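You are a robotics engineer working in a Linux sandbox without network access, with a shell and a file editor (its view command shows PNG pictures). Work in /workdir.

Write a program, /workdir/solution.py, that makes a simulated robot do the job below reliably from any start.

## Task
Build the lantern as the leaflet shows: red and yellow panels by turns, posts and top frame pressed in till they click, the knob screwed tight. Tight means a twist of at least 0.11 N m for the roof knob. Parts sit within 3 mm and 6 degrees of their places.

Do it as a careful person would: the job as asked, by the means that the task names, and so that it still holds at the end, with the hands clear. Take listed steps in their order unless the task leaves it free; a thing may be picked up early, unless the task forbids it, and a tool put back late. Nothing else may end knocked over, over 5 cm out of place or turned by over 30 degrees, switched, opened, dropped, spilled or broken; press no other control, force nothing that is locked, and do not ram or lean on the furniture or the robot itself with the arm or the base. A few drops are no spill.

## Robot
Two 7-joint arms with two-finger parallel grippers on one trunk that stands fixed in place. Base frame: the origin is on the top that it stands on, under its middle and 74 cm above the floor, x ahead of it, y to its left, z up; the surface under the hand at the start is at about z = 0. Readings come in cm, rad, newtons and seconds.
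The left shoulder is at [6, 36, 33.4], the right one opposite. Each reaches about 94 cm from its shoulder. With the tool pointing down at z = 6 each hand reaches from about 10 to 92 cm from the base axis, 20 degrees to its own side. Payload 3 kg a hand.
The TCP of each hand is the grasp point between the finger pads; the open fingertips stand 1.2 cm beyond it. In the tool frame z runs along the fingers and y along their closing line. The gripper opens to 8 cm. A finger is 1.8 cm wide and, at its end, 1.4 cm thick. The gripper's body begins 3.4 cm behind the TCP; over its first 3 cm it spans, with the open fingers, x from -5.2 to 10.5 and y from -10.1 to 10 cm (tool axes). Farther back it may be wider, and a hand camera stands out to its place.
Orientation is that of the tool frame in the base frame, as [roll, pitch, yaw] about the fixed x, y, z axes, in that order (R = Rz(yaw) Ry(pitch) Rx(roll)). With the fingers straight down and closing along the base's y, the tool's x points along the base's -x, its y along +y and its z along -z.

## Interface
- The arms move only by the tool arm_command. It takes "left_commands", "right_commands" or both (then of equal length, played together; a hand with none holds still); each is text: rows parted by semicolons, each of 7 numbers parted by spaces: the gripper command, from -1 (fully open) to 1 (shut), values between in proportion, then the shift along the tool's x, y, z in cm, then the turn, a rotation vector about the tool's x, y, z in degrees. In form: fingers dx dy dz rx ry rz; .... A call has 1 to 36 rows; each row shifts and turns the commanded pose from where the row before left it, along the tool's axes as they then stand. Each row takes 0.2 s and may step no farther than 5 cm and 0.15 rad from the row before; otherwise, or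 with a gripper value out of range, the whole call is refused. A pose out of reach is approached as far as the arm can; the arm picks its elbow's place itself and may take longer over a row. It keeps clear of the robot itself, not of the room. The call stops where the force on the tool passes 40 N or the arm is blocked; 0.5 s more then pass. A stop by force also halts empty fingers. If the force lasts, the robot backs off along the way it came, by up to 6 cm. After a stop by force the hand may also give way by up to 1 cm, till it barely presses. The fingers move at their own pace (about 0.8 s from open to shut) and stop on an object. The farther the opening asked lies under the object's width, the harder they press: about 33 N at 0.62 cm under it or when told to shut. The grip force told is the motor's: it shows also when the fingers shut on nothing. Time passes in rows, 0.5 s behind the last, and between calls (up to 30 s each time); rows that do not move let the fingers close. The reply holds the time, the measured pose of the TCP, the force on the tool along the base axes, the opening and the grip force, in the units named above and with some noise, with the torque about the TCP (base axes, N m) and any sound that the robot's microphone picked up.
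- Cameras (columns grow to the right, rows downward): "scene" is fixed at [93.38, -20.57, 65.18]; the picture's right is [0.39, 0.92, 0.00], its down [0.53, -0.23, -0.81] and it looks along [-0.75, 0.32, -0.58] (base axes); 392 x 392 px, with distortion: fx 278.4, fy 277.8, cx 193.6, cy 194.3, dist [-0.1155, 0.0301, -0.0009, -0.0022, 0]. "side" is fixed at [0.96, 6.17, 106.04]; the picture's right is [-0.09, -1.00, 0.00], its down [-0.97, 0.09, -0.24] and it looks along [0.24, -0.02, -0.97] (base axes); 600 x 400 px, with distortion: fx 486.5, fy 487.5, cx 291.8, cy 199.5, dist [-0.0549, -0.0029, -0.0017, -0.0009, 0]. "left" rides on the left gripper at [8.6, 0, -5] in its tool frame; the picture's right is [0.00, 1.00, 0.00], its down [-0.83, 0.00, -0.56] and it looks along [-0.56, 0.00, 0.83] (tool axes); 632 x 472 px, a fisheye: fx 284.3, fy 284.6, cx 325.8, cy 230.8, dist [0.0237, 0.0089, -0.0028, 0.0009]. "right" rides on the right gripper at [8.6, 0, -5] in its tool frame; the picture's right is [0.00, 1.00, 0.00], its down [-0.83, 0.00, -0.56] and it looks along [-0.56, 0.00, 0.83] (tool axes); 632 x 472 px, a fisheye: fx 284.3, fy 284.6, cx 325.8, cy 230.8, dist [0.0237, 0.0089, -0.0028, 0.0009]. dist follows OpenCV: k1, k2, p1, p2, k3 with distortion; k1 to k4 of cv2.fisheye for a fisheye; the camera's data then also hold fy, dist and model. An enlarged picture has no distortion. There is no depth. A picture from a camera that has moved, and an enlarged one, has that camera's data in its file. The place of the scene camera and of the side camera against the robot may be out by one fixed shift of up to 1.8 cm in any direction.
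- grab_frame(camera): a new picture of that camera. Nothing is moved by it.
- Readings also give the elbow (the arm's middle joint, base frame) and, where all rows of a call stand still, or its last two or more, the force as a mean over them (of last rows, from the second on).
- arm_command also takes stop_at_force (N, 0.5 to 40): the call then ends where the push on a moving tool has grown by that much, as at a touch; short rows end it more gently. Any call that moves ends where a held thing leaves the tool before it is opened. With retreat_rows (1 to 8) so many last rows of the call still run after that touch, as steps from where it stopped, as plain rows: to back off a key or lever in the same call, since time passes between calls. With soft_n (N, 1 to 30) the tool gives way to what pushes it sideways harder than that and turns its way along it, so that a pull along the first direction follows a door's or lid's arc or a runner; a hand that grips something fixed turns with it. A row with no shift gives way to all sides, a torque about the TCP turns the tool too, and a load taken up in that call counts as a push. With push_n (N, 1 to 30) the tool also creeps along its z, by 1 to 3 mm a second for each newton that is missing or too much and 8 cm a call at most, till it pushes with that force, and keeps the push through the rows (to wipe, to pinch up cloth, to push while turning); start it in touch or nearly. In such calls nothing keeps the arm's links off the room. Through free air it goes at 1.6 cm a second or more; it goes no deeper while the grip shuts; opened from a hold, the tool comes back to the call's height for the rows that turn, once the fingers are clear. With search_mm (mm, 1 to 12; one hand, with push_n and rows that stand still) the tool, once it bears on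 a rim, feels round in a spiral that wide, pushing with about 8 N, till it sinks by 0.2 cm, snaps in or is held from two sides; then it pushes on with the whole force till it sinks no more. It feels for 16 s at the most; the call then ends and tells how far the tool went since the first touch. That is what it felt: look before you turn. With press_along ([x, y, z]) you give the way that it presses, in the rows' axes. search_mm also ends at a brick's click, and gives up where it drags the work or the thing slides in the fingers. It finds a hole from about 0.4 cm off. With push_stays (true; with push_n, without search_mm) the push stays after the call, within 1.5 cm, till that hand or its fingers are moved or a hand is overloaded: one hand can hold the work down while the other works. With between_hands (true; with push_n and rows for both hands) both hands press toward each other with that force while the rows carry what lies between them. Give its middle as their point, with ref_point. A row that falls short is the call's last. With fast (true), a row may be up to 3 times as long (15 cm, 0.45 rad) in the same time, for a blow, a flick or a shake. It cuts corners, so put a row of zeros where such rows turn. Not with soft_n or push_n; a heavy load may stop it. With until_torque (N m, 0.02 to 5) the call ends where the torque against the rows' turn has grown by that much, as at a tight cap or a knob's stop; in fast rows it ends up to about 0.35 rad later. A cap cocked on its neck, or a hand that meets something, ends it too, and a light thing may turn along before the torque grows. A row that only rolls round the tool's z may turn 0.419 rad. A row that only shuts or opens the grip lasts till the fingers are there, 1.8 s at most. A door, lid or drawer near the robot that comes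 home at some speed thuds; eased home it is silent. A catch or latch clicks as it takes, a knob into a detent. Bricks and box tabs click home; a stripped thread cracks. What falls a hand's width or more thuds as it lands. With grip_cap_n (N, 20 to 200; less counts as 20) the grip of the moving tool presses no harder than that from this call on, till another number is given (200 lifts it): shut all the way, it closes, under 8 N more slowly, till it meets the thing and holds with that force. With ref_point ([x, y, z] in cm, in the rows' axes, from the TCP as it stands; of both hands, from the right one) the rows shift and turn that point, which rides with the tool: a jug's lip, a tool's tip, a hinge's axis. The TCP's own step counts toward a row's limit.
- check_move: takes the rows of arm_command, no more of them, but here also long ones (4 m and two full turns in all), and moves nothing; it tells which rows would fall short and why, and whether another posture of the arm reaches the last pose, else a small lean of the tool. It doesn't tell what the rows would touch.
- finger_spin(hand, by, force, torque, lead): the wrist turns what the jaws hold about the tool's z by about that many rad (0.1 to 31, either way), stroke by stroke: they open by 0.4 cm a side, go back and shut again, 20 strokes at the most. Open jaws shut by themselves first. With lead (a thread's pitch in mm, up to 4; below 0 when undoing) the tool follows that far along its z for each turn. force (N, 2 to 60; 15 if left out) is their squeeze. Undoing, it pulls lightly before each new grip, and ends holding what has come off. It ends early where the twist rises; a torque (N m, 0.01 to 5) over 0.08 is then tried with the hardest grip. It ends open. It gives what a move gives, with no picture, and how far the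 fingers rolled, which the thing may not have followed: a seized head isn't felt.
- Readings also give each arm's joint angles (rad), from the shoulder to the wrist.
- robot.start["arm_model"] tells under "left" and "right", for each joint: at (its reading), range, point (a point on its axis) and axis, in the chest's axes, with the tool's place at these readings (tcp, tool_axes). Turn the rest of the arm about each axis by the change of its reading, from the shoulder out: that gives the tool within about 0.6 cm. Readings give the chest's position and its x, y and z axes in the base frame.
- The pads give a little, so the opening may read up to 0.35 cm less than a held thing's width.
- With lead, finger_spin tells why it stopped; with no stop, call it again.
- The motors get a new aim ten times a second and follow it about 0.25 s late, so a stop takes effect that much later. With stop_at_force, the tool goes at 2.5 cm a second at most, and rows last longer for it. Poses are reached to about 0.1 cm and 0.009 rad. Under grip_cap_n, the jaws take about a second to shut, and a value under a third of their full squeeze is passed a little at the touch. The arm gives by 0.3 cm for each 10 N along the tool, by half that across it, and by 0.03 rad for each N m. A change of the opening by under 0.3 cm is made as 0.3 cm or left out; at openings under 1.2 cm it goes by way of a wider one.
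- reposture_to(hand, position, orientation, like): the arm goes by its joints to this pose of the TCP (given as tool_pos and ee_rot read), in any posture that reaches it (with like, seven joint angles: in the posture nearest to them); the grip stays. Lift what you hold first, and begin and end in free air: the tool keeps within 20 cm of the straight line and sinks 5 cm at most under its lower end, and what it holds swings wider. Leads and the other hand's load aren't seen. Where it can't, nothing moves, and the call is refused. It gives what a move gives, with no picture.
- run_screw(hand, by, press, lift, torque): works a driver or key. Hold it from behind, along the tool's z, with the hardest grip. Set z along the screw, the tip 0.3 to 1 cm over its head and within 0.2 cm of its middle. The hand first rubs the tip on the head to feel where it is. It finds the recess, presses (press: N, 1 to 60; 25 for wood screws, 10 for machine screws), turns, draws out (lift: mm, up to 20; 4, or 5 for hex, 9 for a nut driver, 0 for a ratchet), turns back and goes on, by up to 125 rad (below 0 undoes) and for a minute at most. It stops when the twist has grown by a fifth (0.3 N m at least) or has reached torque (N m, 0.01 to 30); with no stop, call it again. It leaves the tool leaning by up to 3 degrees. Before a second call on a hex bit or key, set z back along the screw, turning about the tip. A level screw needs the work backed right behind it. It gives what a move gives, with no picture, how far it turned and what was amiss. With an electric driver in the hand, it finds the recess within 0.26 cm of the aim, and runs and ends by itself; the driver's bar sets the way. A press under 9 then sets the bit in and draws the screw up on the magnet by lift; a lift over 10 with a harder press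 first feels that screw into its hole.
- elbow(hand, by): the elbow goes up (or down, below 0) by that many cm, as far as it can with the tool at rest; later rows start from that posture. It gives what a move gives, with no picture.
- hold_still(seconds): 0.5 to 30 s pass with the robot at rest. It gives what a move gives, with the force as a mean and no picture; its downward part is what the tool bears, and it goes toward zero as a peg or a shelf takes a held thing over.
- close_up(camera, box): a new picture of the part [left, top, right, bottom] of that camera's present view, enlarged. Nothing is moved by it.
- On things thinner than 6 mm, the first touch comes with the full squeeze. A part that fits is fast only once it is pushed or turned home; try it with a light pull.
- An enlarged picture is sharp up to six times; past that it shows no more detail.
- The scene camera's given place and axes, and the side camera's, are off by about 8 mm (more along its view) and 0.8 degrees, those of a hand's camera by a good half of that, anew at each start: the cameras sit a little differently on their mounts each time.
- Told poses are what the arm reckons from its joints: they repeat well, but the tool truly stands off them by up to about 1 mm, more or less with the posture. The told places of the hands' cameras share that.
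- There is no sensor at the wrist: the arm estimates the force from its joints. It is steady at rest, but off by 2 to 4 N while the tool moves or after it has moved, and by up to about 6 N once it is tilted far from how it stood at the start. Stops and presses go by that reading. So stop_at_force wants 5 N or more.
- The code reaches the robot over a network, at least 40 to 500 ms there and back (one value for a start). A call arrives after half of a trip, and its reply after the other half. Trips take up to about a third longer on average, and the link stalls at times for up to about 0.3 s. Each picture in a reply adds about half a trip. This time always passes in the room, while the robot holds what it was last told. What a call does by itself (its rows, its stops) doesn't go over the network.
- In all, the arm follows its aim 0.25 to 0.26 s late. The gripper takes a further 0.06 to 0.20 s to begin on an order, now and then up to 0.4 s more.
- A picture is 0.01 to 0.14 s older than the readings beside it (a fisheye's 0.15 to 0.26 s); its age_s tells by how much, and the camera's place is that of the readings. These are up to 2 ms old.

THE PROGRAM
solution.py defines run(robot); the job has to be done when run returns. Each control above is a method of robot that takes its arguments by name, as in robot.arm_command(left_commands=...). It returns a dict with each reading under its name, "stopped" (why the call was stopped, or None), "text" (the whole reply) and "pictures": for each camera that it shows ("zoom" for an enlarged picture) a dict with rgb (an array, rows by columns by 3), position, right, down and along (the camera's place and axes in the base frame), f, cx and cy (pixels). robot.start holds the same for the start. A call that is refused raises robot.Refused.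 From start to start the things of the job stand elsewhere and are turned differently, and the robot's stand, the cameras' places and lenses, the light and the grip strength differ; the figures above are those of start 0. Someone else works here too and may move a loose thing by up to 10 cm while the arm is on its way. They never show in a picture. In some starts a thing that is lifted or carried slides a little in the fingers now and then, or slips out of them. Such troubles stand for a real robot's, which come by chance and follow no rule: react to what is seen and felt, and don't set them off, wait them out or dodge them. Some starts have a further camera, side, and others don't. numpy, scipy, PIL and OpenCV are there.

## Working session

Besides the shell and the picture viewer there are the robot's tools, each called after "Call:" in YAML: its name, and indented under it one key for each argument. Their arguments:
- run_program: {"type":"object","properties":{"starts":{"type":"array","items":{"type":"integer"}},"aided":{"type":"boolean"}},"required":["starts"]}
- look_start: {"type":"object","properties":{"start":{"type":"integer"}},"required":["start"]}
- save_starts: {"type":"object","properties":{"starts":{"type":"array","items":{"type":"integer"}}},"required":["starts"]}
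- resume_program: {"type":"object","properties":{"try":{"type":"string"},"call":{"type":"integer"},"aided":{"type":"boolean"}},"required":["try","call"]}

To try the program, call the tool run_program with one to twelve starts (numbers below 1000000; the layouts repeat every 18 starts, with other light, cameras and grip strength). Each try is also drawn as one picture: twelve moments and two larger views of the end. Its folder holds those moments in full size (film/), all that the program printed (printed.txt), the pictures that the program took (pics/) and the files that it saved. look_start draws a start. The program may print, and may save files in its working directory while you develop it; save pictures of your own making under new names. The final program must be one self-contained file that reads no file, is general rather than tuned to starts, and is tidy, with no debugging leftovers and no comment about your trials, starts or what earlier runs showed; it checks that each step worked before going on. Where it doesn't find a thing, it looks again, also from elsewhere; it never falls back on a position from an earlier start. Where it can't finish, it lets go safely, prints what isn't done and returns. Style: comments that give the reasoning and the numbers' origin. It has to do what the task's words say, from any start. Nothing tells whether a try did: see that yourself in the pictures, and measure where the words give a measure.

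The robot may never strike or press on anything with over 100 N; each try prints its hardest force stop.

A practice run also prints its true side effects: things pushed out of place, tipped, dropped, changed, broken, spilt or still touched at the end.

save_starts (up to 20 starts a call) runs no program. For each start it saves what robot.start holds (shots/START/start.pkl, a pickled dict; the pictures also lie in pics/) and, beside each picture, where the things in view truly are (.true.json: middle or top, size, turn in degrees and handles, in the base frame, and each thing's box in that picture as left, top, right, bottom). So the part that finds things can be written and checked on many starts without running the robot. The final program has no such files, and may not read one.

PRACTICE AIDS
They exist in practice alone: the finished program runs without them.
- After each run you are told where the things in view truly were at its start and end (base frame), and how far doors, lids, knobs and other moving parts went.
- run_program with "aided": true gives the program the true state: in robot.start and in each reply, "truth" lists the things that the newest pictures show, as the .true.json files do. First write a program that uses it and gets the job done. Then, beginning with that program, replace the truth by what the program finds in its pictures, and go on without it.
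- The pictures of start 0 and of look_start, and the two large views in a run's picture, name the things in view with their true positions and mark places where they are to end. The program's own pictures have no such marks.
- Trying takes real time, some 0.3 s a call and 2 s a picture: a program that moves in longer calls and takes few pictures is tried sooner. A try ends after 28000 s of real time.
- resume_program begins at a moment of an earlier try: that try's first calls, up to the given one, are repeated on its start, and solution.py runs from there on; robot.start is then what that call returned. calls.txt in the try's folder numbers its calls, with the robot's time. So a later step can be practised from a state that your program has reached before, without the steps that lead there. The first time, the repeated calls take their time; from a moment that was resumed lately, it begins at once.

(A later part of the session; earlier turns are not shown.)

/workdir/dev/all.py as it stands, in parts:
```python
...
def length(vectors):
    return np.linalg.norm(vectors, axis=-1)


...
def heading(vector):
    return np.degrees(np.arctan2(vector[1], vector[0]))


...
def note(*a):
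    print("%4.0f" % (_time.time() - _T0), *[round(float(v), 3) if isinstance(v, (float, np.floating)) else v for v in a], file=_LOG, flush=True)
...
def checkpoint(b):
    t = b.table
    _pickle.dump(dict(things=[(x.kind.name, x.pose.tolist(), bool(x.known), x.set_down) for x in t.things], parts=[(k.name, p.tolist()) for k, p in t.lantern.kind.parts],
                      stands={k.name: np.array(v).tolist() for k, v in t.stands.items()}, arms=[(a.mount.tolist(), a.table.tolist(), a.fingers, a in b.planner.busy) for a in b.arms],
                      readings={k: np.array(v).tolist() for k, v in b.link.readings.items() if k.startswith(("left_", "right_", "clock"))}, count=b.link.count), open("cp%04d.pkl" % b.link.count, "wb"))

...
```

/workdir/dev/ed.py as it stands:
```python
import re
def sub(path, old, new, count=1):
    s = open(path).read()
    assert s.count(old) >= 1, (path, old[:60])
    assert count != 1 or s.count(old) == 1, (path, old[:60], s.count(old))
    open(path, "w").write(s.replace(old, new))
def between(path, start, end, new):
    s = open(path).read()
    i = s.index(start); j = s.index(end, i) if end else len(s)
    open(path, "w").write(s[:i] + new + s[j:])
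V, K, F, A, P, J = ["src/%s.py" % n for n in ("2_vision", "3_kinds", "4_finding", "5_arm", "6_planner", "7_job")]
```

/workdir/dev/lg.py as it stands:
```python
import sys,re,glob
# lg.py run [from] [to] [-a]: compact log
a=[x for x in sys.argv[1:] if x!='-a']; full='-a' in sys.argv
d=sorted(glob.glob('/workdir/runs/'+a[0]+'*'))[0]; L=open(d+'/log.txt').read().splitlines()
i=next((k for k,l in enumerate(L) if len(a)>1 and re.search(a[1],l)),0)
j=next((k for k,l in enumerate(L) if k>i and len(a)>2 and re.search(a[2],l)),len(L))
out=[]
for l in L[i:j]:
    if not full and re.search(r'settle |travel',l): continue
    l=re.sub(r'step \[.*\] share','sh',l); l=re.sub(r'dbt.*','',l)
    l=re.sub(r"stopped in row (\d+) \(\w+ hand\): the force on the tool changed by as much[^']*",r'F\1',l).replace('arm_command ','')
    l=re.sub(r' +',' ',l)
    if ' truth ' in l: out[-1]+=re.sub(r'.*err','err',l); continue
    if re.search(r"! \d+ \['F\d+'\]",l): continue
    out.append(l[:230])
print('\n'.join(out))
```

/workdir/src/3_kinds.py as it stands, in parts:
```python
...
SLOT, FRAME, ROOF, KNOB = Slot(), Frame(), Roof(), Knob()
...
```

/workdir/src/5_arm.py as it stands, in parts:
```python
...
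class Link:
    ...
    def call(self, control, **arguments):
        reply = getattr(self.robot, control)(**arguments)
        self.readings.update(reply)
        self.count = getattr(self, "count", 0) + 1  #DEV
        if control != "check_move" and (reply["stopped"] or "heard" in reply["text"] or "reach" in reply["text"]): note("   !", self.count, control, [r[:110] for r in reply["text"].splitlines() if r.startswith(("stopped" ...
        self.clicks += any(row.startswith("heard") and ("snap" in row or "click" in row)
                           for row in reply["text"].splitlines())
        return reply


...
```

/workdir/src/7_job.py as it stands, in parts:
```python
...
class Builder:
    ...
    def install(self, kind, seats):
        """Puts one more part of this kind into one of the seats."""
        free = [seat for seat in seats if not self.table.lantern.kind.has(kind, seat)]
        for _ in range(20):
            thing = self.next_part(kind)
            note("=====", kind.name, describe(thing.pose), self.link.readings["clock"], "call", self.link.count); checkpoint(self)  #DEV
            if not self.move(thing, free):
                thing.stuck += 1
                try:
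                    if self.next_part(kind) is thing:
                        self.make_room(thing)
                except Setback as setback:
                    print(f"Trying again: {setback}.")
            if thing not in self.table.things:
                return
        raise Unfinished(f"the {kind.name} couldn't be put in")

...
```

```bash
cd /workdir && python3 dev/lg.py 047_start147 "===== red" | grep -v "touch\|gripped\|WAY\|way?" | cut -c1-200; cat dev/rf.py
```

```text
 490 ===== red panel (40.19 35.10 0.60 T0.0 y88.5) 563.1 call 441
 490 twisted [-0.105 0.684 1.005 1.901 -0.213 1.389 0.74 ]
 493 UNTWIST left (42.06 -3.49 40.00 t0.1 h-39 y-51) [ 0.778 -0.079 0.051 1.984 0.003 1.237 -0.058]
 497 fit#51 red panel (39.93 35.12 0.60 T1.4 y89.0) sh 1.00 n50 
 507 fit#52 red panel framed (24.25 -0.02 16.26 T0.4 y88.4) sh 0.96 n44 
 509 fit#53 lantern (33.46 -0.33 0.01 T0.0 y27.7) sh 0.81 n657 
 530 fit#54 red panel (28.24 -0.14 1.21 T0.2 y87.4) sh 1.00 n60 
 530 ===== red panel (27.60 35.42 0.60 T0.0 y88.5) 613.7 call 477
 597 fit#55 red panel (27.39 35.28 0.60 T1.4 y89.3) sh 1.00 n50 
 609 fit#56 red panel framed (37.69 -8.46 16.06 T0.6 y-152.1) sh 0.85 n39 
 611 fit#57 lantern (33.58 -0.31 0.00 T0.0 y27.6) sh 0.85 n358 
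 630 fit#58 red panel (36.00 -4.93 1.16 T0.3 y-152.6) sh 1.00 n60 
 630 ===== red panel (23.40 35.53 0.60 T0.0 y88.5) 685.1 call 572
 631 twisted [-0.923 0.901 1.614 2.452 -0.918 1.208 -2.264]
 634 UNTWIST right (42.01 -9.35 40.01 t0.1 h-179 y40) [ 0.609 -0.346 0.026 2.262 0.009 1.223 -0.059]
 646 fit#59 red panel (22.77 35.43 0.60 T0.4 y89.1) sh 0.48 n24 
 658 fit#60 red panel framed (40.35 34.97 15.56 T2.1 y88.1) sh 0.96 n71 
 659 fit#61 slot (39.88 35.10 0.60 T0.0 y89.2) sh 1.00 n36 
 678 ===== red panel (39.88 35.10 0.60 T0.0 y89.2) 736.3 call 612
 679 twisted [-1.517 -0.428 1.553 2.496 0.382 1.279 -0.314]
 682 UNTWIST left (42.01 35.14 39.99 t0.2 h-92 y-2) [ 0.021 -0.628 0.003 2.491 -0.002 1.281 0. ]
 686 fit#62 red panel (39.88 35.13 0.60 T0.0 y89.9) sh 1.00 n50 
 702 fit#63 red panel framed (38.46 7.43 16.31 T0.3 y148.1) sh 0.98 n45 
 703 fit#64 lantern (33.43 -0.34 0.01 T0.0 y27.7) sh 0.75 n305 
 724 fit#65 red panel (36.20 4.06 1.21 T0.0 y147.7) sh 1.00 n60 
 724 ===== yellow panel (44.39 34.99 0.60 T0.0 y88.5) 785.8 call 648
 730 fit#66 yellow panel (44.09 35.04 0.60 T0.0 y89.1) sh 1.00 n50 
 746 fit#67 yellow panel framed (29.26 7.67 16.20 T0.2 y-152.4) sh 0.91 n42 
 747 fit#68 lantern (33.43 -0.36 0.03 T0.0 y27.7) sh 0.76 n294 
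 767 fit#69 yellow panel (30.95 4.24 1.19 T0.2 y-151.8) sh 1.00 n43 
 767 ===== yellow panel (35.99 35.20 0.60 T0.0 y88.5) 826.5 call 675
 782 fit#70 yellow panel (35.65 35.11 0.60 T1.7 y89.4) sh 1.00 n50 
 809 fit#71 yellow panel framed (28.43 -8.09 16.25 T0.5 y147.1) sh 0.93 n43 
 810 fit#72 lantern (33.47 -0.40 0.02 T0.1 y27.8) sh 0.70 n273 
 836 fit#73 yellow panel (30.68 -4.76 1.21 T0.8 y147.9) sh 1.00 n45 
 836 ===== yellow panel (31.80 35.31 0.60 T0.0 y88.5) 881.8 call 712
 887 fit#74 yellow panel (31.47 35.20 0.60 T0.3 y89.6) sh 1.00 n50 
 903 fit#75 yellow panel framed (42.73 -0.69 16.48 T0.4 y88.4) sh 0.93 n43 
 904 fit#76 lantern (33.58 -0.32 0.05 T0.2 y27.7) sh 0.75 n282 
 939 fit#77 yellow panel (38.77 -0.58 1.20 T0.5 y87.5) sh 1.00 n36 
 939 ===== top frame (37.40 21.09 0.60 T0.0 y9.6) 942.1 call 777
 939 twisted [-0.922 0.183 1.763 2.648 -0.197 0.396 -0.52 ]
 945 UNTWIST right (42.01 -0.28 39.99 t0.3 h-78 y52) [ 0.757 -0.164 0.021 2.082 0.009 1.223 -0.138]
 949 seek top frame (37.61 20.97 0.60 T0.0 y11.2) 0.909
 962 seek top frame (37.09 20.80 0.60 T0.0 y10.9) 0.952
 963 fit#78 top frame framed (37.22 21.06 0.60 T0.0 y10.7) sh 0.90 n276 
 963 identify top frame (37.22 21.06 0.60 T0.0 y10.7) 0.899 0.948 #78
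 970 fit#79 top frame (37.13 21.02 0.62 T0.1 y10.8) sh 0.95 n152 
 983 fit#80 top frame framed (32.69 -15.29 17.47 T0.4 y-152.2) sh 0.79 n84 
 985 fit#81 lantern (33.45 -0.40 0.03 T0.2 y27.7) sh 0.66 n213 
 997 ! 819 ['heard: snap', 'F1']
 998 pressed -0.34 [0.03 0.017] [-1.9 2.8 0. ] 7
1002 ===== roof (36.43 -21.81 0.60 T0.0 y-9.3) 1014.7 call 823
1003 twisted [ 0.194 -0.216 0.775 2.585 0.012 0.6 -2.225]
1007 UNTWIST left (41.95 -0.34 40.06 t0.2 h66 y-53) [ 0.733 -0.152 0.054 2.066 0.012 1.227 -0.138]
1011 seek roof (35.71 -21.69 0.60 T0.0 y0.0) 0.882
1028 seek roof (36.90 -22.16 0.60 T0.0 y34.2) 0.926
1029 fit#82 roof framed (36.42 -22.21 0.56 T0.0 y-11.3) sh 0.97 n280 
1029 identify roof (36.42 -22.21 0.56 T0.0 y-11.3) 0.969 0.887 #82
1035 fit#83 roof (36.49 -22.18 0.57 T0.1 y-11.3) sh 0.99 n142 
1052 fit#84 roof framed (18.73 -3.62 22.70 T0.7 y-107.2) sh 0.81 n108 
1053 fit#85 lantern (33.51 -0.34 0.01 T0.1 y27.5) sh 0.79 n79 
1075 fit#86 roof (33.55 -0.25 13.59 T0.2 y-107.5) sh 0.94 n130 
1075 ===== knob (21.57 -25.61 1.88 t90.0 h-118 y62) 1078.2 call 867
1075 twisted [ 0.093 -0.319 0.792 2.546 0.506 0.789 -1.281]
1078 UNTWIST right (42.02 -0.40 40.04 t0.1 h14 y52) [ 0.744 -0.166 0.033 2.08 0.007 1.229 -0.138]
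1084 seek knob (22.83 -24.35 0.60 T0.0 y9.2) 0.746
1100 seek knob (22.04 -25.53 1.88 t90.0 h-116 y64) 0.681
1101 fit#87 knob framed (22.08 -25.82 1.88 t90.0 h-112 y68) sh 0.96 n128 
1101 identify knob (22.08 -25.82 1.88 t90.0 h-112 y68) 0.962 0.961 #87
1146 twisted [ 0.553 0.271 0.607 1.965 -0.187 0.958 1.246]
1148 UNTWIST left (42.02 -18.00 39.97 t0.1 h26 y-64) [ 0.949 0.286 0.038 1.515 -0.01 1.34 -0.131]
1153 fit#88 knob (22.08 -25.92 1.89 t90.0 h-112 y68) sh 0.95 n55 
1172 fit#89 knob framed (39.91 47.89 2.61 T19.9 y-165.7) sh 0.09 n4 
1191 LOOSE right (39.76 33.51 17.52 t45.0 h-90 y-90) (48.76 33.51 25.42 t45.0 h-90 y-90)
1205 fit#90 knob framed (39.93 47.91 2.60 T20.0 y-165.7) sh 0.46 n36 
1205 fit#91 knob framed (39.87 47.86 2.80 T20.9 y-165.0) sh 0.53 n43 
1205 fit#92 knob framed (39.97 47.77 2.43 T21.6 y-166.7) sh 0.51 n43 
1218 ===== knob (40.00 48.00 0.29 T20.0 y-165.9) 1199.8 call 933
1227 seek knob (39.88 48.03 -0.00 T0.0 y17.6) 0.714
1234 seek knob (40.10 48.10 0.00 T0.0 y19.3) 0.697
1235 fit#93 knob framed (40.12 47.83 -0.01 T0.1 y-7.0) sh 0.98 n90 
1235 identify knob (40.12 47.83 -0.01 T0.1 y-7.0) 0.978 0.879 #93
1241 fit#94 knob (40.10 47.84 -0.01 T0.1 y-7.0) sh 0.96 n47 
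1257 fit#95 knob framed (33.37 -0.46 21.27 T0.4 y-32.3) sh 0.70 n32 
1266 fit#96 knob framed (33.39 -0.37 21.31 T0.4 y-32.3) sh 0.64 n51 
1266 fit#97 knob framed (33.39 -0.37 21.35 T1.0 y-32.3) sh 0.71 n58 
1266 fit#98 knob framed (33.22 -0.83 20.02 T0.7 y-32.3) sh 0.19 n21 
1268 fit#99 lantern (33.48 -0.39 -0.02 T0.1 y27.5) sh 0.94 n121 
1277 pushed (33.48 -0.39 20.09 t0.7 h-126 y-108) (33.47 -0.33 18.78 T0.4 y-32.8) (33.45 -0.35 18.79 T0.1 y-32.5) [-4.6 5.4 10.8]
1281 fit#100 knob (33.52 -0.29 18.79 T0.0 y-0.0) sh 0.89 n57 
1283 regrip (33.51 -0.27 20.56 t0.0 h92 y2) 2.52 (33.52 -0.29 18.79 T0.0 y-0.0) 0.891
1301 stroke 222.891 0.0 False (33.42 -0.21 19.98 t0.5 h167 y140) [-0.12 0.17 -0.13] [ 0.8 2.4 19.4] 2.48
1305 fit#101 knob (33.47 -0.27 18.72 T0.0 y0.0) sh 0.87 n47 
1310 regrip (33.49 -0.27 20.51 t0.3 h-107 y3) 2.52 (33.47 -0.27 18.72 T0.0 y0.0) 0.87
1317 ! 999 ['stopped in row 12 (left hand): the torque grew by the amount asked; the commanded pose is now the measured one']
1317 stroke 55.989 222.891 True (33.52 -0.26 19.98 t0.2 h138 y-53) [-0.18 0.16 -0.07] [ 1.4 1.1 -1.3] 2.52
1333 stroke 166.502 278.88 False (33.47 -0.27 19.93 t1.5 h159 y140) [-0.07 0.46 -0.27] [ 1.4 3.5 19.6] 2.48
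1340 fit#102 knob (33.45 -0.26 18.65 T0.0 y0.0) sh 0.82 n46 
1345 regrip (33.44 -0.25 20.44 t0.2 h93 y3) 2.52 (33.45 -0.26 18.65 T0.0 y0.0) 0.821
1361 ! 1010 ['stopped in row 21 (left hand): the torque grew by the amount asked; the commanded pose is now the measured one']
1361 stroke 121.134 445.381 True (33.51 -0.27 19.90 t0.3 h103 y-119) [ 0.08 0.25 -0.03] [ 0.7 0.1 -1.8] 2.48
1370 stroke 101.184 566.515 False (33.52 -0.29 19.86 t0.9 h139 y140) [-0.16 0.35 0.01] [-0.2 3.9 20.6] 2.48
1376 fit#103 knob (33.52 -0.31 18.60 T0.0 y0.0) sh 0.83 n45 
1379 regrip (33.51 -0.27 20.41 t0.2 h65 y4) 2.52 (33.52 -0.31 18.60 T0.0 y0.0) 0.833
1400 ! 1020 ['stopped in row 29 (left hand): the torque grew by the amount asked; the commanded pose is now the measured one']
1400 stroke 175.107 667.7 True (33.52 -0.26 19.82 t0.4 h71 y-171) [ 0.05 -0.06 -0.09] [ 1.1 0.1 -1.5] 2.48
1409 stroke 48.816 842.806 False (33.53 -0.27 19.80 t0.4 h92 y140) [ 0.42 0.1 -0.14] [-0.2 -0.4 17.2] 2.48
1417 fit#104 knob (33.57 -0.29 18.54 T0.0 y0.0) sh 0.85 n46 
1420 regrip (33.57 -0.28 20.37 t0.3 h-104 y5) 2.52 (33.57 -0.29 18.54 T0.0 y0.0) 0.852
1447 stroke 224.209 891.622 False (33.48 -0.25 19.75 t0.6 h163 y141) [ 0.11 0.17 -0.36] [-1.3 1.7 18.9] 2.52
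1453 fit#105 knob (33.60 -0.26 18.48 T0.0 y-0.0) sh 0.84 n46 
1458 regrip (33.57 -0.25 20.23 t0.3 h-171 y4) 2.48 (33.60 -0.26 18.48 T0.0 y-0.0) 0.836
1477 stroke 222.605 1115.831 False (33.54 -0.25 19.71 t0.6 h-17 y142) [ 0.17 -0.01 -0.12] [ 0.4 0.9 17.8] 2.48
1483 fit#106 knob (33.57 -0.25 18.41 T0.0 y-0.0) sh 0.80 n45 
1487 regrip (33.52 -0.27 20.24 t0.2 h-100 y6) 2.52 (33.57 -0.25 18.41 T0.0 y-0.0) 0.804
1511 stroke 223.98 1338.436 False (33.57 -0.28 19.61 t0.2 h149 y142) [0.07 0.02 0.08] [-1.2 -1.1 19. ] 2.52
1516 fit#107 knob (33.61 -0.24 18.36 T0.0 y-0.0) sh 0.80 n44 
1520 regrip (33.59 -0.25 20.15 t0.1 h-85 y5) 2.52 (33.61 -0.24 18.36 T0.0 y-0.0) 0.8
1530 ! 1056 ['stopped in row 16 (left hand): the torque grew by the amount asked; the commanded pose is now the measured one']
1530 stroke 81.829 1562.416 True (33.64 -0.32 19.63 t1.2 h-55 y-77) [0.16 0.2 0.05] [ 1.5 -0.1 -1.7] 2.48
1544 stroke 143.182 1644.245 False (33.53 -0.18 19.56 t0.3 h-58 y140) [ 0.21 -0.24 -0.04] [-0.7 1.9 18.6] 2.48
1549 fit#108 knob (33.62 -0.22 18.29 T0.0 y-0.0) sh 0.75 n41 
1554 regrip (33.65 -0.23 20.11 t0.2 h-23 y5) 2.52 (33.62 -0.22 18.29 T0.0 y-0.0) 0.745
1571 stroke 222.891 1787.427 False (33.59 -0.20 19.48 t1.2 h152 y142) [-0.04 0.11 -0.27] [-1.3 0.1 20.1] 2.52
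1576 fit#109 knob (33.67 -0.22 18.23 T0.0 y-0.0) sh 0.77 n43 
1580 regrip (33.70 -0.24 20.00 t0.2 h-7 y5) 2.52 (33.67 -0.22 18.23 T0.0 y-0.0) 0.768
1590 stroke 69.568 2010.318 False (33.69 -0.35 19.72 t0.7 h142 y-65) [-0.23 -0.06 -0.16] [-2.4 -1.8 19.8] 2.48
1615 ! 1078 ['stopped in row 31 (left hand): the torque grew by the amount asked; the commanded pose is now the measured one']
1615 stroke 51.681 2079.886 True (33.63 -0.34 19.46 t1.9 h-94 y-117) [-0.15 -0.03 -0.01] [ 0.3 0. -1.4] 2.48
1649 ! 1079 ['stopped in row 34 (left hand): the torque grew by the amount asked; the commanded pose is now the measured one']
1649 stroke 56.322 2131.566 True (33.53 -0.19 19.47 t0.9 h-131 y-173) [-0.02 -0.06 -0.12] [-1.5 2.9 0.3] 2.48
1655 ! 1080 ['stopped in row 6 (left hand): the torque grew by the amount asked; the commanded pose is now the measured one']
1655 stroke 1.318 2187.888 True (33.51 -0.17 19.46 t0.7 h-158 y-174) [-0.05 0.02 -0.32] [-1.5 2. 2.1] 2.48
1662 ! 1081 ['stopped in row 5 (left hand): the torque grew by the amount asked; the commanded pose is now the measured one']
1662 stroke 0.172 2189.206 True (33.49 -0.15 19.46 t0.6 h-165 y-174) [-0.08 0.05 -0.36] [-1.2 1.4 -1. ] 2.48
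1668 ! 1082 ['stopped in row 5 (left hand): the torque grew by the amount asked; the commanded pose is now the measured one']
1668 stroke 0.286 2189.378 True (33.46 -0.12 19.46 t0.6 h-171 y-175) [-0.06 -0.01 -0.38] [-0.6 1.3 -1.1] 2.48
1679 pulled (33.46 -0.10 19.46 t0.7 h169 y171) [ 0.04 -0.03 0.13] [-1. -0.9 14.3] 2.48
exec(open('/workdir/dev/t1.py').read())
KINDS={k.name:k for k in (BASE,HOLDER,CANDLE,POST,RED,YELLOW,FRAME,ROOF,KNOB)}
def rdir(r): return glob.glob('/workdir/runs/%03d_*'%r)[0] if isinstance(r,int) else glob.glob('/workdir/runs/'+r)[0]
def lf(r,n):
    d=rdir(r); f=pickle.load(open(f'{d}/fit{n:03d}.pkl','rb'))
    pics=[p for p in sorted(glob.glob(d+'/pics/*.png'),key=lambda p:int(os.path.basename(p).split('_')[0])) if not os.path.basename(p).startswith('000')]
    vs=[]
    for w in f['views']:
        v=View(dict(w['meta'],rgb=cv2.imread(pics[w['number']-1])[...,::-1].copy()),np.zeros(6)); v.pose=w['pose']; v.eye=v.pose[:3,3]; v.blockers=w['blockers']; v.truth=w['truth']; v.tool=w['tool']; vs.append(v)
    f['vs']=vs; return f
def resid(kind,pose,v,spheres=NO_BALLS,reach=8):
    "per point: local point, residual in cm (outward +), strength"
    m=kind.outline(apply(inverse(pose),v.eye[None])[0]); P=apply(pose,m.points)
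    ok=v.inside(v.project(P))&~hidden(v.eye,P,np.vstack([spheres,v.blockers])); m=chosen(m,ok)
    px,ah,ou=(v.project(apply(pose,m.points+.01*d)) for d in (0,m.along,m.across))
    n=unit((ah-px)[:,::-1]*[1,-1]); n*=np.sign(((ou-px)*n).sum(1))[:,None]
    r=edge_responses(v,px,n,m.contrast,reach,kind.signed); k=r.argmax(1)
    sc=v.picture['f']/length(apply(pose,m.points)-v.eye)
    return m.points,(k*.5-reach)/sc,r.max(1),px,n,sc
def show(kind,pose,v,spheres=NO_BALLS,gain=1.3):
    im=np.clip(v.picture['rgb']*gain,0,255).astype(np.uint8); P,e,s,px,n,sc=resid(kind,pose,v,spheres,4)
    for p,ee,ss,k in zip(px,e,s,sc):
        cv2.circle(im,tuple(int(a) for a in p*16),14,(0,255,0) if ss>EDGE_MIN and abs(ee*k)<1.5 else (0,255,255) if ss>EDGE_MIN else (255,0,255),-1,cv2.LINE_AA,4)
    return im
```

```bash
cd /workdir && python3 dev/m.py 047_start147:81 047_start147:85 047_start147:86 047_start147:99 047_start147:100 047_start147:109; cat dev/m.py
```

```text
import sys,cv2,numpy as np
ims=[]
for a in sys.argv[1:]:
    r,n=a.split(':'); im=cv2.imread(f'/workdir/runs/{r}/fit{int(n):03d}.jpg'); h=im.shape[0]
    im=cv2.resize(im,None,fx=400/h,fy=400/h)[:,:800]; im=np.pad(im,((0,0),(0,800-im.shape[1]),(0,0))); cv2.putText(im,a,(5,20),0,0.6,(255,255,0),2); ims.append(im)
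ims+=[ims[0]*0]*(len(ims)%2)
cv2.imwrite('/workdir/view/a.png',np.vstack([np.hstack(ims[k:k+2]) for k in range(0,len(ims),2)]))
```

View /workdir/view/a.png

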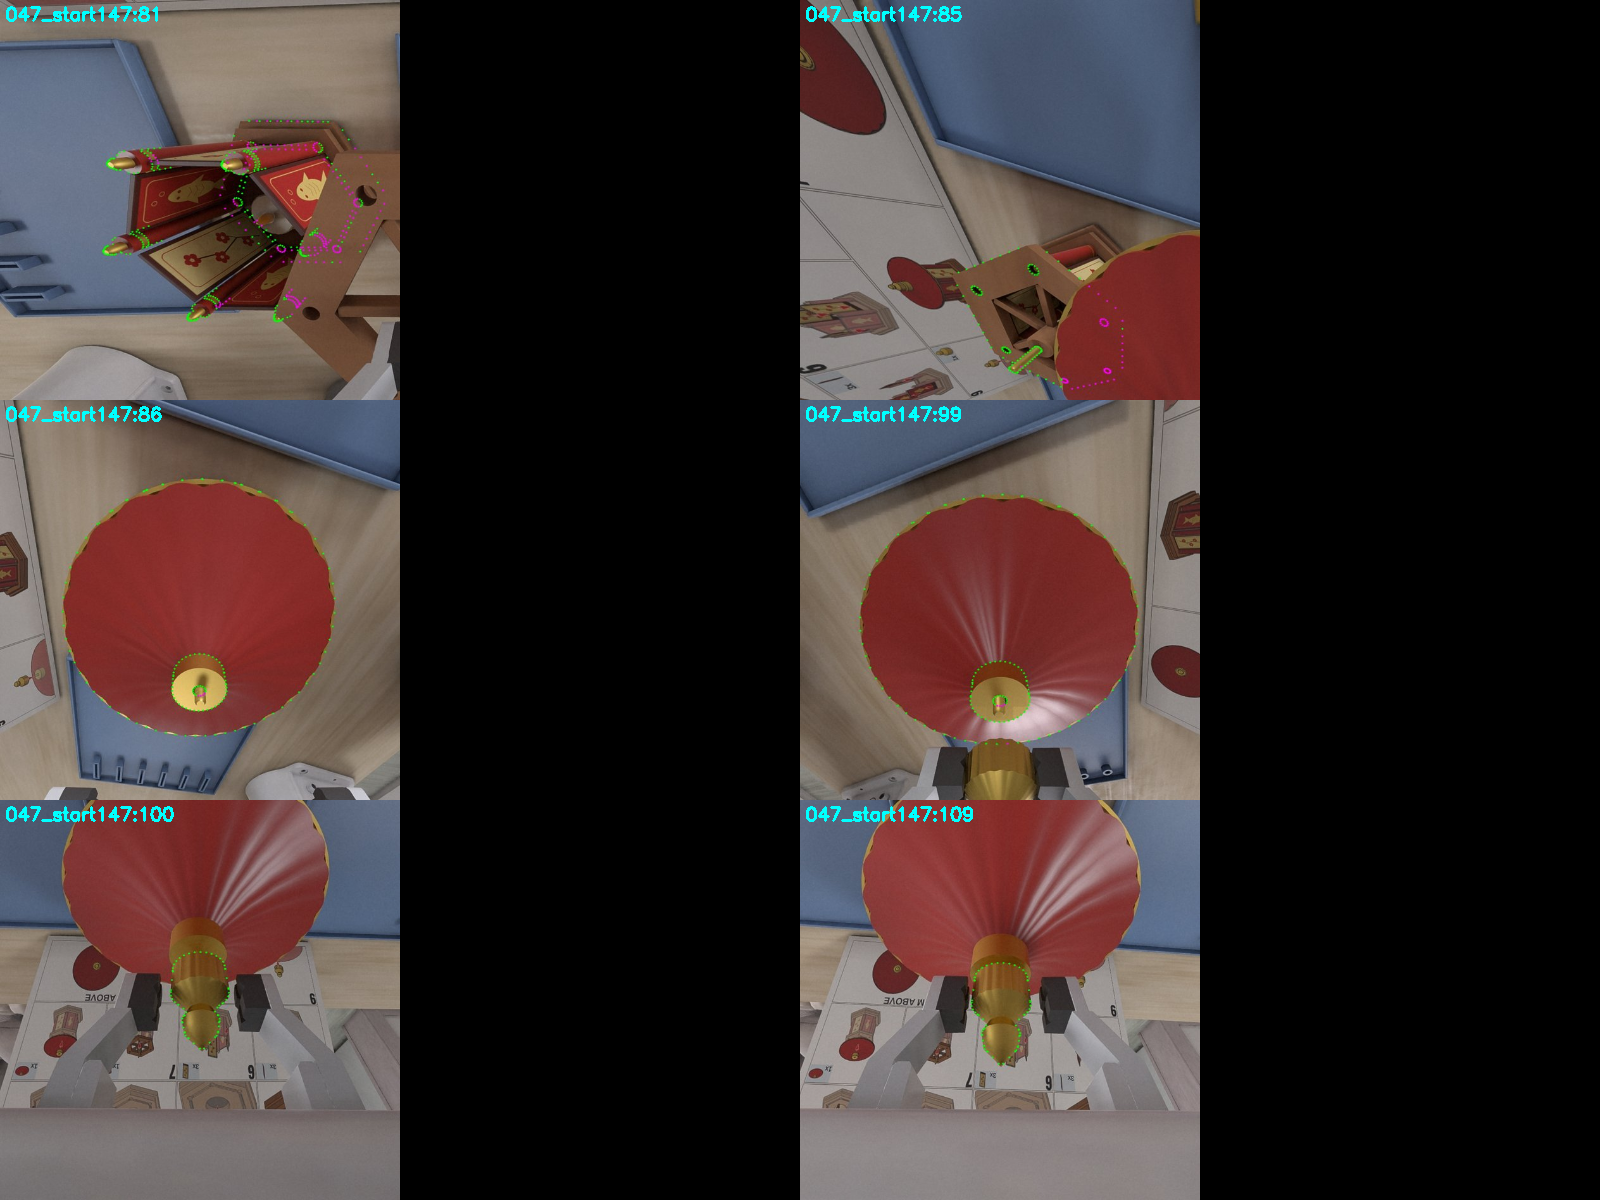

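```bash
cd /workdir && cat >> src/0_dev.txt <<'E'

_LAST = {}
def watch(control, arguments, reply):
    t = reply.get("truth") or []
    if not t or control in ("check_move",): return
    for o in t:
        if "base" in o["name"]: _LAST["base"] = o
    if "base" not in _LAST: return
    c, n = np.array(_LAST["base"]["centre"][:2]), ""
    for o in t:
        d = np.array(o["centre"][:2]) - c
        if "panel" in o["name"] and "tray" not in o["name"] and length(d) < 6.2 and o["centre"][2] < 6.9:
            k = int(round((heading(np.r_[d, 0]) - _LAST["base"]["yaw"] - 30) / 60)) % 6; n += str(k)
            _LAST[k] = "%+d" % (o["tilt"] * (1 if length(d) > 5.2 else -1)) if o["tilt"] else " 0"
    state = " ".join(_LAST.get(k, " ?") for k in range(6))
    h = "left" if "left_commands" in arguments else "right" if "right_commands" in arguments else _LAST.get("h", "left"); _LAST["h"] = h
    if state != _LAST.get("state") or _LAST.get("on") and control not in ("grab_frame", "close_up"):
        note("      @" + ("*" if state != _LAST.get("state") else ""), control[:4], "%.1f" % reply["clock"] if "clock" in reply else "", reply.get(h + "_tool_pos"), "F", reply.get(h + "_contact_force"), "w", reply.get(h + "_gripper_width"),
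             "P[%s] seen %s B%s y%d t%d" % (state, "".join(sorted(n)), _LAST["base"]["centre"][:2], _LAST["base"]["yaw"], _LAST["base"]["tilt"]))
    _LAST["state"] = state
E
python3 - <<'E'
exec(open("dev/ed.py").read())
sub(A,'''        self.count = getattr(self, "count", 0) + 1  #DEV
''','''        self.count = getattr(self, "count", 0) + 1; watch(control, arguments, reply)  #DEV
''')
sub(J,'''call", self.link.count); checkpoint(self)  #DEV''','''call", self.link.count); checkpoint(self); _LAST["on"] = kind in (FRAME, ROOF, KNOB)  #DEV''')
E
python3 dev/build.py; grep -n " @ " runs/046_start117/log.txt | head -5 | cut -c1-200
```

```text
2572 lines
28:  31       @ arm_ 1400.2 [27.4, 5.55, 21.11] F [-0.1, -1.4, 1.8] w2.52 P[ 0  0  0  0  ?  0] n6 B[27.4, 5.7] y-88 t0 R[27.5, 5.6, 15.9] K([27.4, 5.5, 21.6], 1)
30:  31       @ arm_ 1401.3 [27.49, 5.62, 21.02] F [-2.3, 1.5, 1.0] w2.52 P[ 0  0  0  0  ?  0] n6 B[27.4, 5.7] y-88 t0 R[27.5, 5.6, 15.9] K([27.5, 5.6, 21.5], 0)
32:  32       @ arm_ 1402.5 [27.41, 5.64, 21.15] F [-1.0, -0.1, 1.5] w2.52 P[ 0  0  0  0  ?  0] n6 B[27.4, 5.7] y-88 t0 R[27.5, 5.6, 15.9] K([27.4, 5.6, 21.6], 0)
34:  33       @ arm_ 1403.6 [27.5, 5.56, 21.03] F [-2.7, 0.7, 2.3] w2.52 P[ 0  0  0  0  ?  0] n6 B[27.4, 5.7] y-88 t0 R[27.5, 5.6, 15.9] K([27.5, 5.5, 21.5], 0)
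36:  33       @ arm_ 1405.0 [27.47, 5.63, 21.19] F [-2.4, 0.1, 1.7] w2.52 P[ 0  0  0  0  ?  0] n6 B[27.4, 5.7] y-88 t0 R[27.5, 5.6, 15.9] K([27.5, 5.6, 21.7], 0)
```

Call:
run_program:
  starts: [147,155,150,153]
  aided: true

```text
start 147: the program ran to its end; ended at 1938 s after 1445 calls; force stops 2, the hardest at 40 N; side effects: none; picture: runs/048_start147/film.png
truly, at the start (base frame, cm): lantern base middle [33.5, -0.4, 1.2], turned -92.0 degrees; candle holder middle [9.5, -3.6, 1.4], turned -133.0 degrees; battery candle middle [46.9, 44.3, 3.5], turned 135.0 degrees; fish panel middle [23.0, 35.3, 6.1], turned -91.0 degrees; blossom panel middle [31.7, 35.2, 6.1], turned -91.0 degrees; fish panel middle [27.2, 35.2, 6.1], turned -91.0 degrees; blossom panel middle [35.9, 35.1, 6.1], turned -91.0 degrees; fish panel middle [40.1, 35.1, 6.1], turned -91.0 degrees; blossom panel middle [44.0, 35.0, 6.1], turned -91.0 degrees; lantern roof middle [36.5, -22.2, 2.9], turned -90.0 degrees; lantern post middle [22.5, -36.5, 6.7], turned -90.0 degrees; lantern post middle [26.7, -36.5, 6.7], turned -90.0 degrees; lantern post middle [30.9, -36.5, 6.7], turned -90.0 degrees; lantern post middle [35.1, -36.5, 6.7], turned -90.0 degrees; lantern post middle [39.3, -36.5, 6.7], turned -90.0 degrees; lantern post middle [43.5, -36.5, 6.7], turned -90.0 degrees
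truly, at the end (base frame, cm): lantern base middle [33.4, -0.3, 1.2], turned -86.0 degrees; candle holder middle [33.3, -0.4, 2.6], turned 119.0 degrees; battery candle middle [33.3, -0.4, 5.0], turned -162.0 degrees; fish panel middle [35.5, 4.0, 6.7], turned 154.0 degrees; blossom panel middle [38.6, 0.0, 6.7], turned 93.0 degrees; fish panel middle [36.3, -4.6, 6.7], turned 33.0 degrees; blossom panel middle [31.0, -5.0, 6.7], turned 153.0 degrees; fish panel middle [28.2, -0.6, 6.7], turned -87.0 degrees; blossom panel middle [30.7, 3.7, 6.7], turned 34.0 degrees; lantern roof middle [33.4, -0.3, 15.9], turned 86.0 degrees; lantern post middle [38.7, -3.0, 7.3], turned -118.0 degrees; lantern post middle [33.7, -6.3, 7.3], turned -91.0 degrees; lantern post middle [38.4, 3.0, 7.3], turned 1.0 degrees; lantern post middle [33.0, 5.7, 7.3], turned 62.0 degrees; lantern post middle [28.0, 2.3, 7.3], turned 102.0 degrees; lantern post middle [28.4, -3.6, 7.3], turned -12.0 degrees
Trying again: the post slipped out.
Trying again: the post isn't where it was.
Trying again: the yellow panel slipped out.
Trying again: the yellow panel doesn't go in.
The lantern is built.

start 155: the program ran to its end; ended at 1408 s after 932 calls; force stops 0; side effects: none; picture: runs/048_start155/film.png
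truly, at the start (base frame, cm): lantern base middle [36.5, 5.5, 1.2], turned -87.0 degrees; candle holder middle [20.2, 13.4, 1.4], turned 142.0 degrees; battery candle middle [18.7, 40.3, 3.5], turned 101.0 degrees; fish panel middle [29.4, 40.5, 6.1], turned -90.0 degrees; blossom panel middle [38.0, 40.5, 6.1], turned -90.0 degrees; fish panel middle [33.6, 40.5, 6.1], turned -90.0 degrees; blossom panel middle [42.2, 40.5, 6.1], turned -90.0 degrees; fish panel middle [46.4, 40.5, 6.1], turned -90.0 degrees; blossom panel middle [50.4, 40.5, 6.1], turned -90.0 degrees; lantern roof middle [40.9, -15.8, 2.9], turned 6.0 degrees; lantern post middle [27.5, -31.5, 6.7], turned -90.0 degrees; lantern post middle [31.7, -31.5, 6.7], turned -90.0 degrees; lantern post middle [35.9, -31.5, 6.7], turned -90.0 degrees; lantern post middle [40.1, -31.5, 6.7], turned -90.0 degrees; lantern post middle [44.3, -31.5, 6.7], turned -90.0 degrees; lantern post middle [48.5, -31.5, 6.7], turned -90.0 degrees
truly, at the end (base frame, cm): lantern base middle [36.4, 5.6, 1.2], turned -85.0 degrees; candle holder middle [36.4, 5.7, 2.6], turned 22.0 degrees; battery candle middle [36.4, 5.7, 5.0], turned 61.0 degrees; fish panel middle [38.6, 10.3, 6.7], turned 155.0 degrees; blossom panel middle [33.3, 10.1, 6.7], turned -144.0 degrees; fish panel middle [31.2, 5.2, 6.7], turned 95.0 degrees; blossom panel middle [41.5, 6.1, 6.7], turned 95.0 degrees; fish panel middle [39.4, 1.4, 6.7], turned -145.0 degrees; blossom panel middle [34.2, 0.9, 6.7], turned 155.0 degrees; lantern roof middle [36.4, 5.5, 15.9], turned 134.0 degrees; lantern post middle [35.8, 11.6, 7.3], turned -158.0 degrees; lantern post middle [41.8, 3.1, 7.3], turned 51.0 degrees; lantern post middle [41.3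, 9.1, 7.3], turned 6.0 degrees; lantern post middle [30.9, 8.1, 7.3], turned 143.0 degrees; lantern post middle [36.9, -0.4, 7.3], turned -68.0 degrees; lantern post middle [31.5, 2.1, 7.3], turned 66.0 degrees
The lantern is built.

start 150: the program ran to its end; ended at 1505 s after 1125 calls; force stops 0; side effects: none; picture: runs/048_start150/film.png
truly, at the start (base frame, cm): lantern base middle [35.8, 0.6, 1.2], turned -85.0 degrees; candle holder middle [60.6, 40.7, 1.4], turned -104.0 degrees; battery candle middle [13.2, 25.3, 3.5], turned -119.0 degrees; fish panel middle [24.4, 35.5, 6.1], turned -90.0 degrees; blossom panel middle [33.1, 35.5, 6.1], turned -90.0 degrees; fish panel middle [28.6, 35.5, 6.1], turned -90.0 degrees; blossom panel middle [37.3, 35.5, 6.1], turned -90.0 degrees; fish panel middle [41.5, 35.5, 6.1], turned -90.0 degrees; blossom panel middle [45.4, 35.5, 6.1], turned -90.0 degrees; lantern roof middle [36.1, -21.6, 2.9], turned -89.0 degrees; lantern post middle [22.4, -36.2, 6.7], turned -89.0 degrees; lantern post middle [26.6, -36.1, 6.7], turned -89.0 degrees; lantern post middle [30.8, -36.0, 6.7], turned -89.0 degrees; lantern post middle [35.0, -36.0, 6.7], turned -89.0 degrees; lantern post middle [39.2, -35.9, 6.7], turned -89.0 degrees; lantern post middle [43.4, -35.8, 6.7], turned -89.0 degrees
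truly, at the end (base frame, cm): lantern base middle [35.9, 0.9, 1.2], turned -86.0 degrees; candle holder middle [35.8, 0.9, 2.6], turned 156.0 degrees; battery candle middle [35.9, 0.9, 5.0], turned -160.0 degrees; fish panel middle [38.5, -3.1, 6.7], turned 34.0 degrees; blossom panel middle [41.4, 1.3, 6.7], turned -86.0 degrees; fish panel middle [38.3, 5.9, 6.7], turned -26.0 degrees; blossom panel middle [33.6, -4.0, 6.7], turned 155.0 degrees; fish panel middle [30.7, 0.4, 6.7], turned -85.0 degrees; blossom panel middle [32.7, 5.5, 6.7], turned 34.0 degrees; lantern roof middle [35.9, 0.9, 15.9], turned 110.0 degrees; lantern post middle [41.3, -1.7, 7.3], turned -160.0 degrees; lantern post middle [40.8, 4.3, 7.3], turned -11.0 degrees; lantern post middle [35.4, 6.9, 7.3], turned -145.0 degrees; lantern post middle [30.4, 3.5, 7.3], turned -25.0 degrees; lantern post middle [36.3, -5.1, 7.3], turned -55.0 degrees; lantern post middle [30.9, -2.5, 7.3], turned -71.0 degrees
Trying again: in this posture the arm couldn't lift the candle out.
Trying again: in this posture the arm couldn't lift the red panel out.
The lantern is built.

start 153: the program ran to its end; ended at 1680 s after 1142 calls; force stops 0; side effects: none; picture: runs/048_start153/film.png
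truly, at the start (base frame, cm): lantern base middle [27.5, 5.7, 1.2], turned -88.0 degrees; candle holder middle [9.4, 20.1, 1.4], turned -74.0 degrees; battery candle middle [12.9, -0.9, 3.5], turned -32.0 degrees; fish panel middle [19.4, 40.5, 6.1], turned -90.0 degrees; blossom panel middle [28.1, 40.5, 6.1], turned -90.0 degrees; fish panel middle [23.6, 40.5, 6.1], turned -90.0 degrees; blossom panel middle [32.3, 40.5, 6.1], turned -90.0 degrees; fish panel middle [36.5, 40.5, 6.1], turned -90.0 degrees; blossom panel middle [40.4, 40.5, 6.1], turned -90.0 degrees; lantern roof middle [31.5, -17.2, 2.9], turned -90.0 degrees; lantern post middle [17.5, -31.5, 6.7], turned -90.0 degrees; lantern post middle [21.7, -31.5, 6.7], turned -90.0 degrees; lantern post middle [25.9, -31.5, 6.7], turned -90.0 degrees; lantern post middle [30.1, -31.5, 6.7], turned -90.0 degrees; lantern post middle [34.3, -31.5, 6.7], turned -90.0 degrees; lantern post middle [38.5, -31.5, 6.7], turned -90.0 degrees
truly, at the end (base frame, cm): lantern base middle [27.6, 5.9, 1.2], turned -88.0 degrees; battery candle middle [27.6, 6.0, 5.0], turned 180.0 degrees; fish panel middle [22.8, 5.8, 6.7], turned 92.0 degrees; blossom panel middle [25.1, 10.0, 6.7], turned -148.0 degrees; fish panel middle [30.0, 10.6, 6.7], turned -27.0 degrees; blossom panel middle [25.4, 1.7, 6.7], turned -28.0 degrees; fish panel middle [30.7, 1.2, 6.7], turned -148.0 degrees; blossom panel middle [33.2, 6.1, 6.7], turned -88.0 degrees; lantern roof middle [27.7, 6.0, 15.9], turned 108.0 degrees; lantern post middle [22.3, 8.7, 7.3], turned 153.0 degrees; lantern post middle [27.4, 11.9, 7.3], turned -133.0 degrees; lantern post middle [22.6, 2.7, 7.3], turned 169.0 degrees; lantern post middle [32.7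, 9.2, 7.3], turned 168.0 degrees; lantern post middle [33.0, 3.2, 7.3], turned 168.0 degrees; lantern post middle [27.9, 0.0, 7.3], turned -27.0 degrees; top frame middle [27.6, 5.9, 15.8], turned -147.0 degrees
The lantern is built.
```

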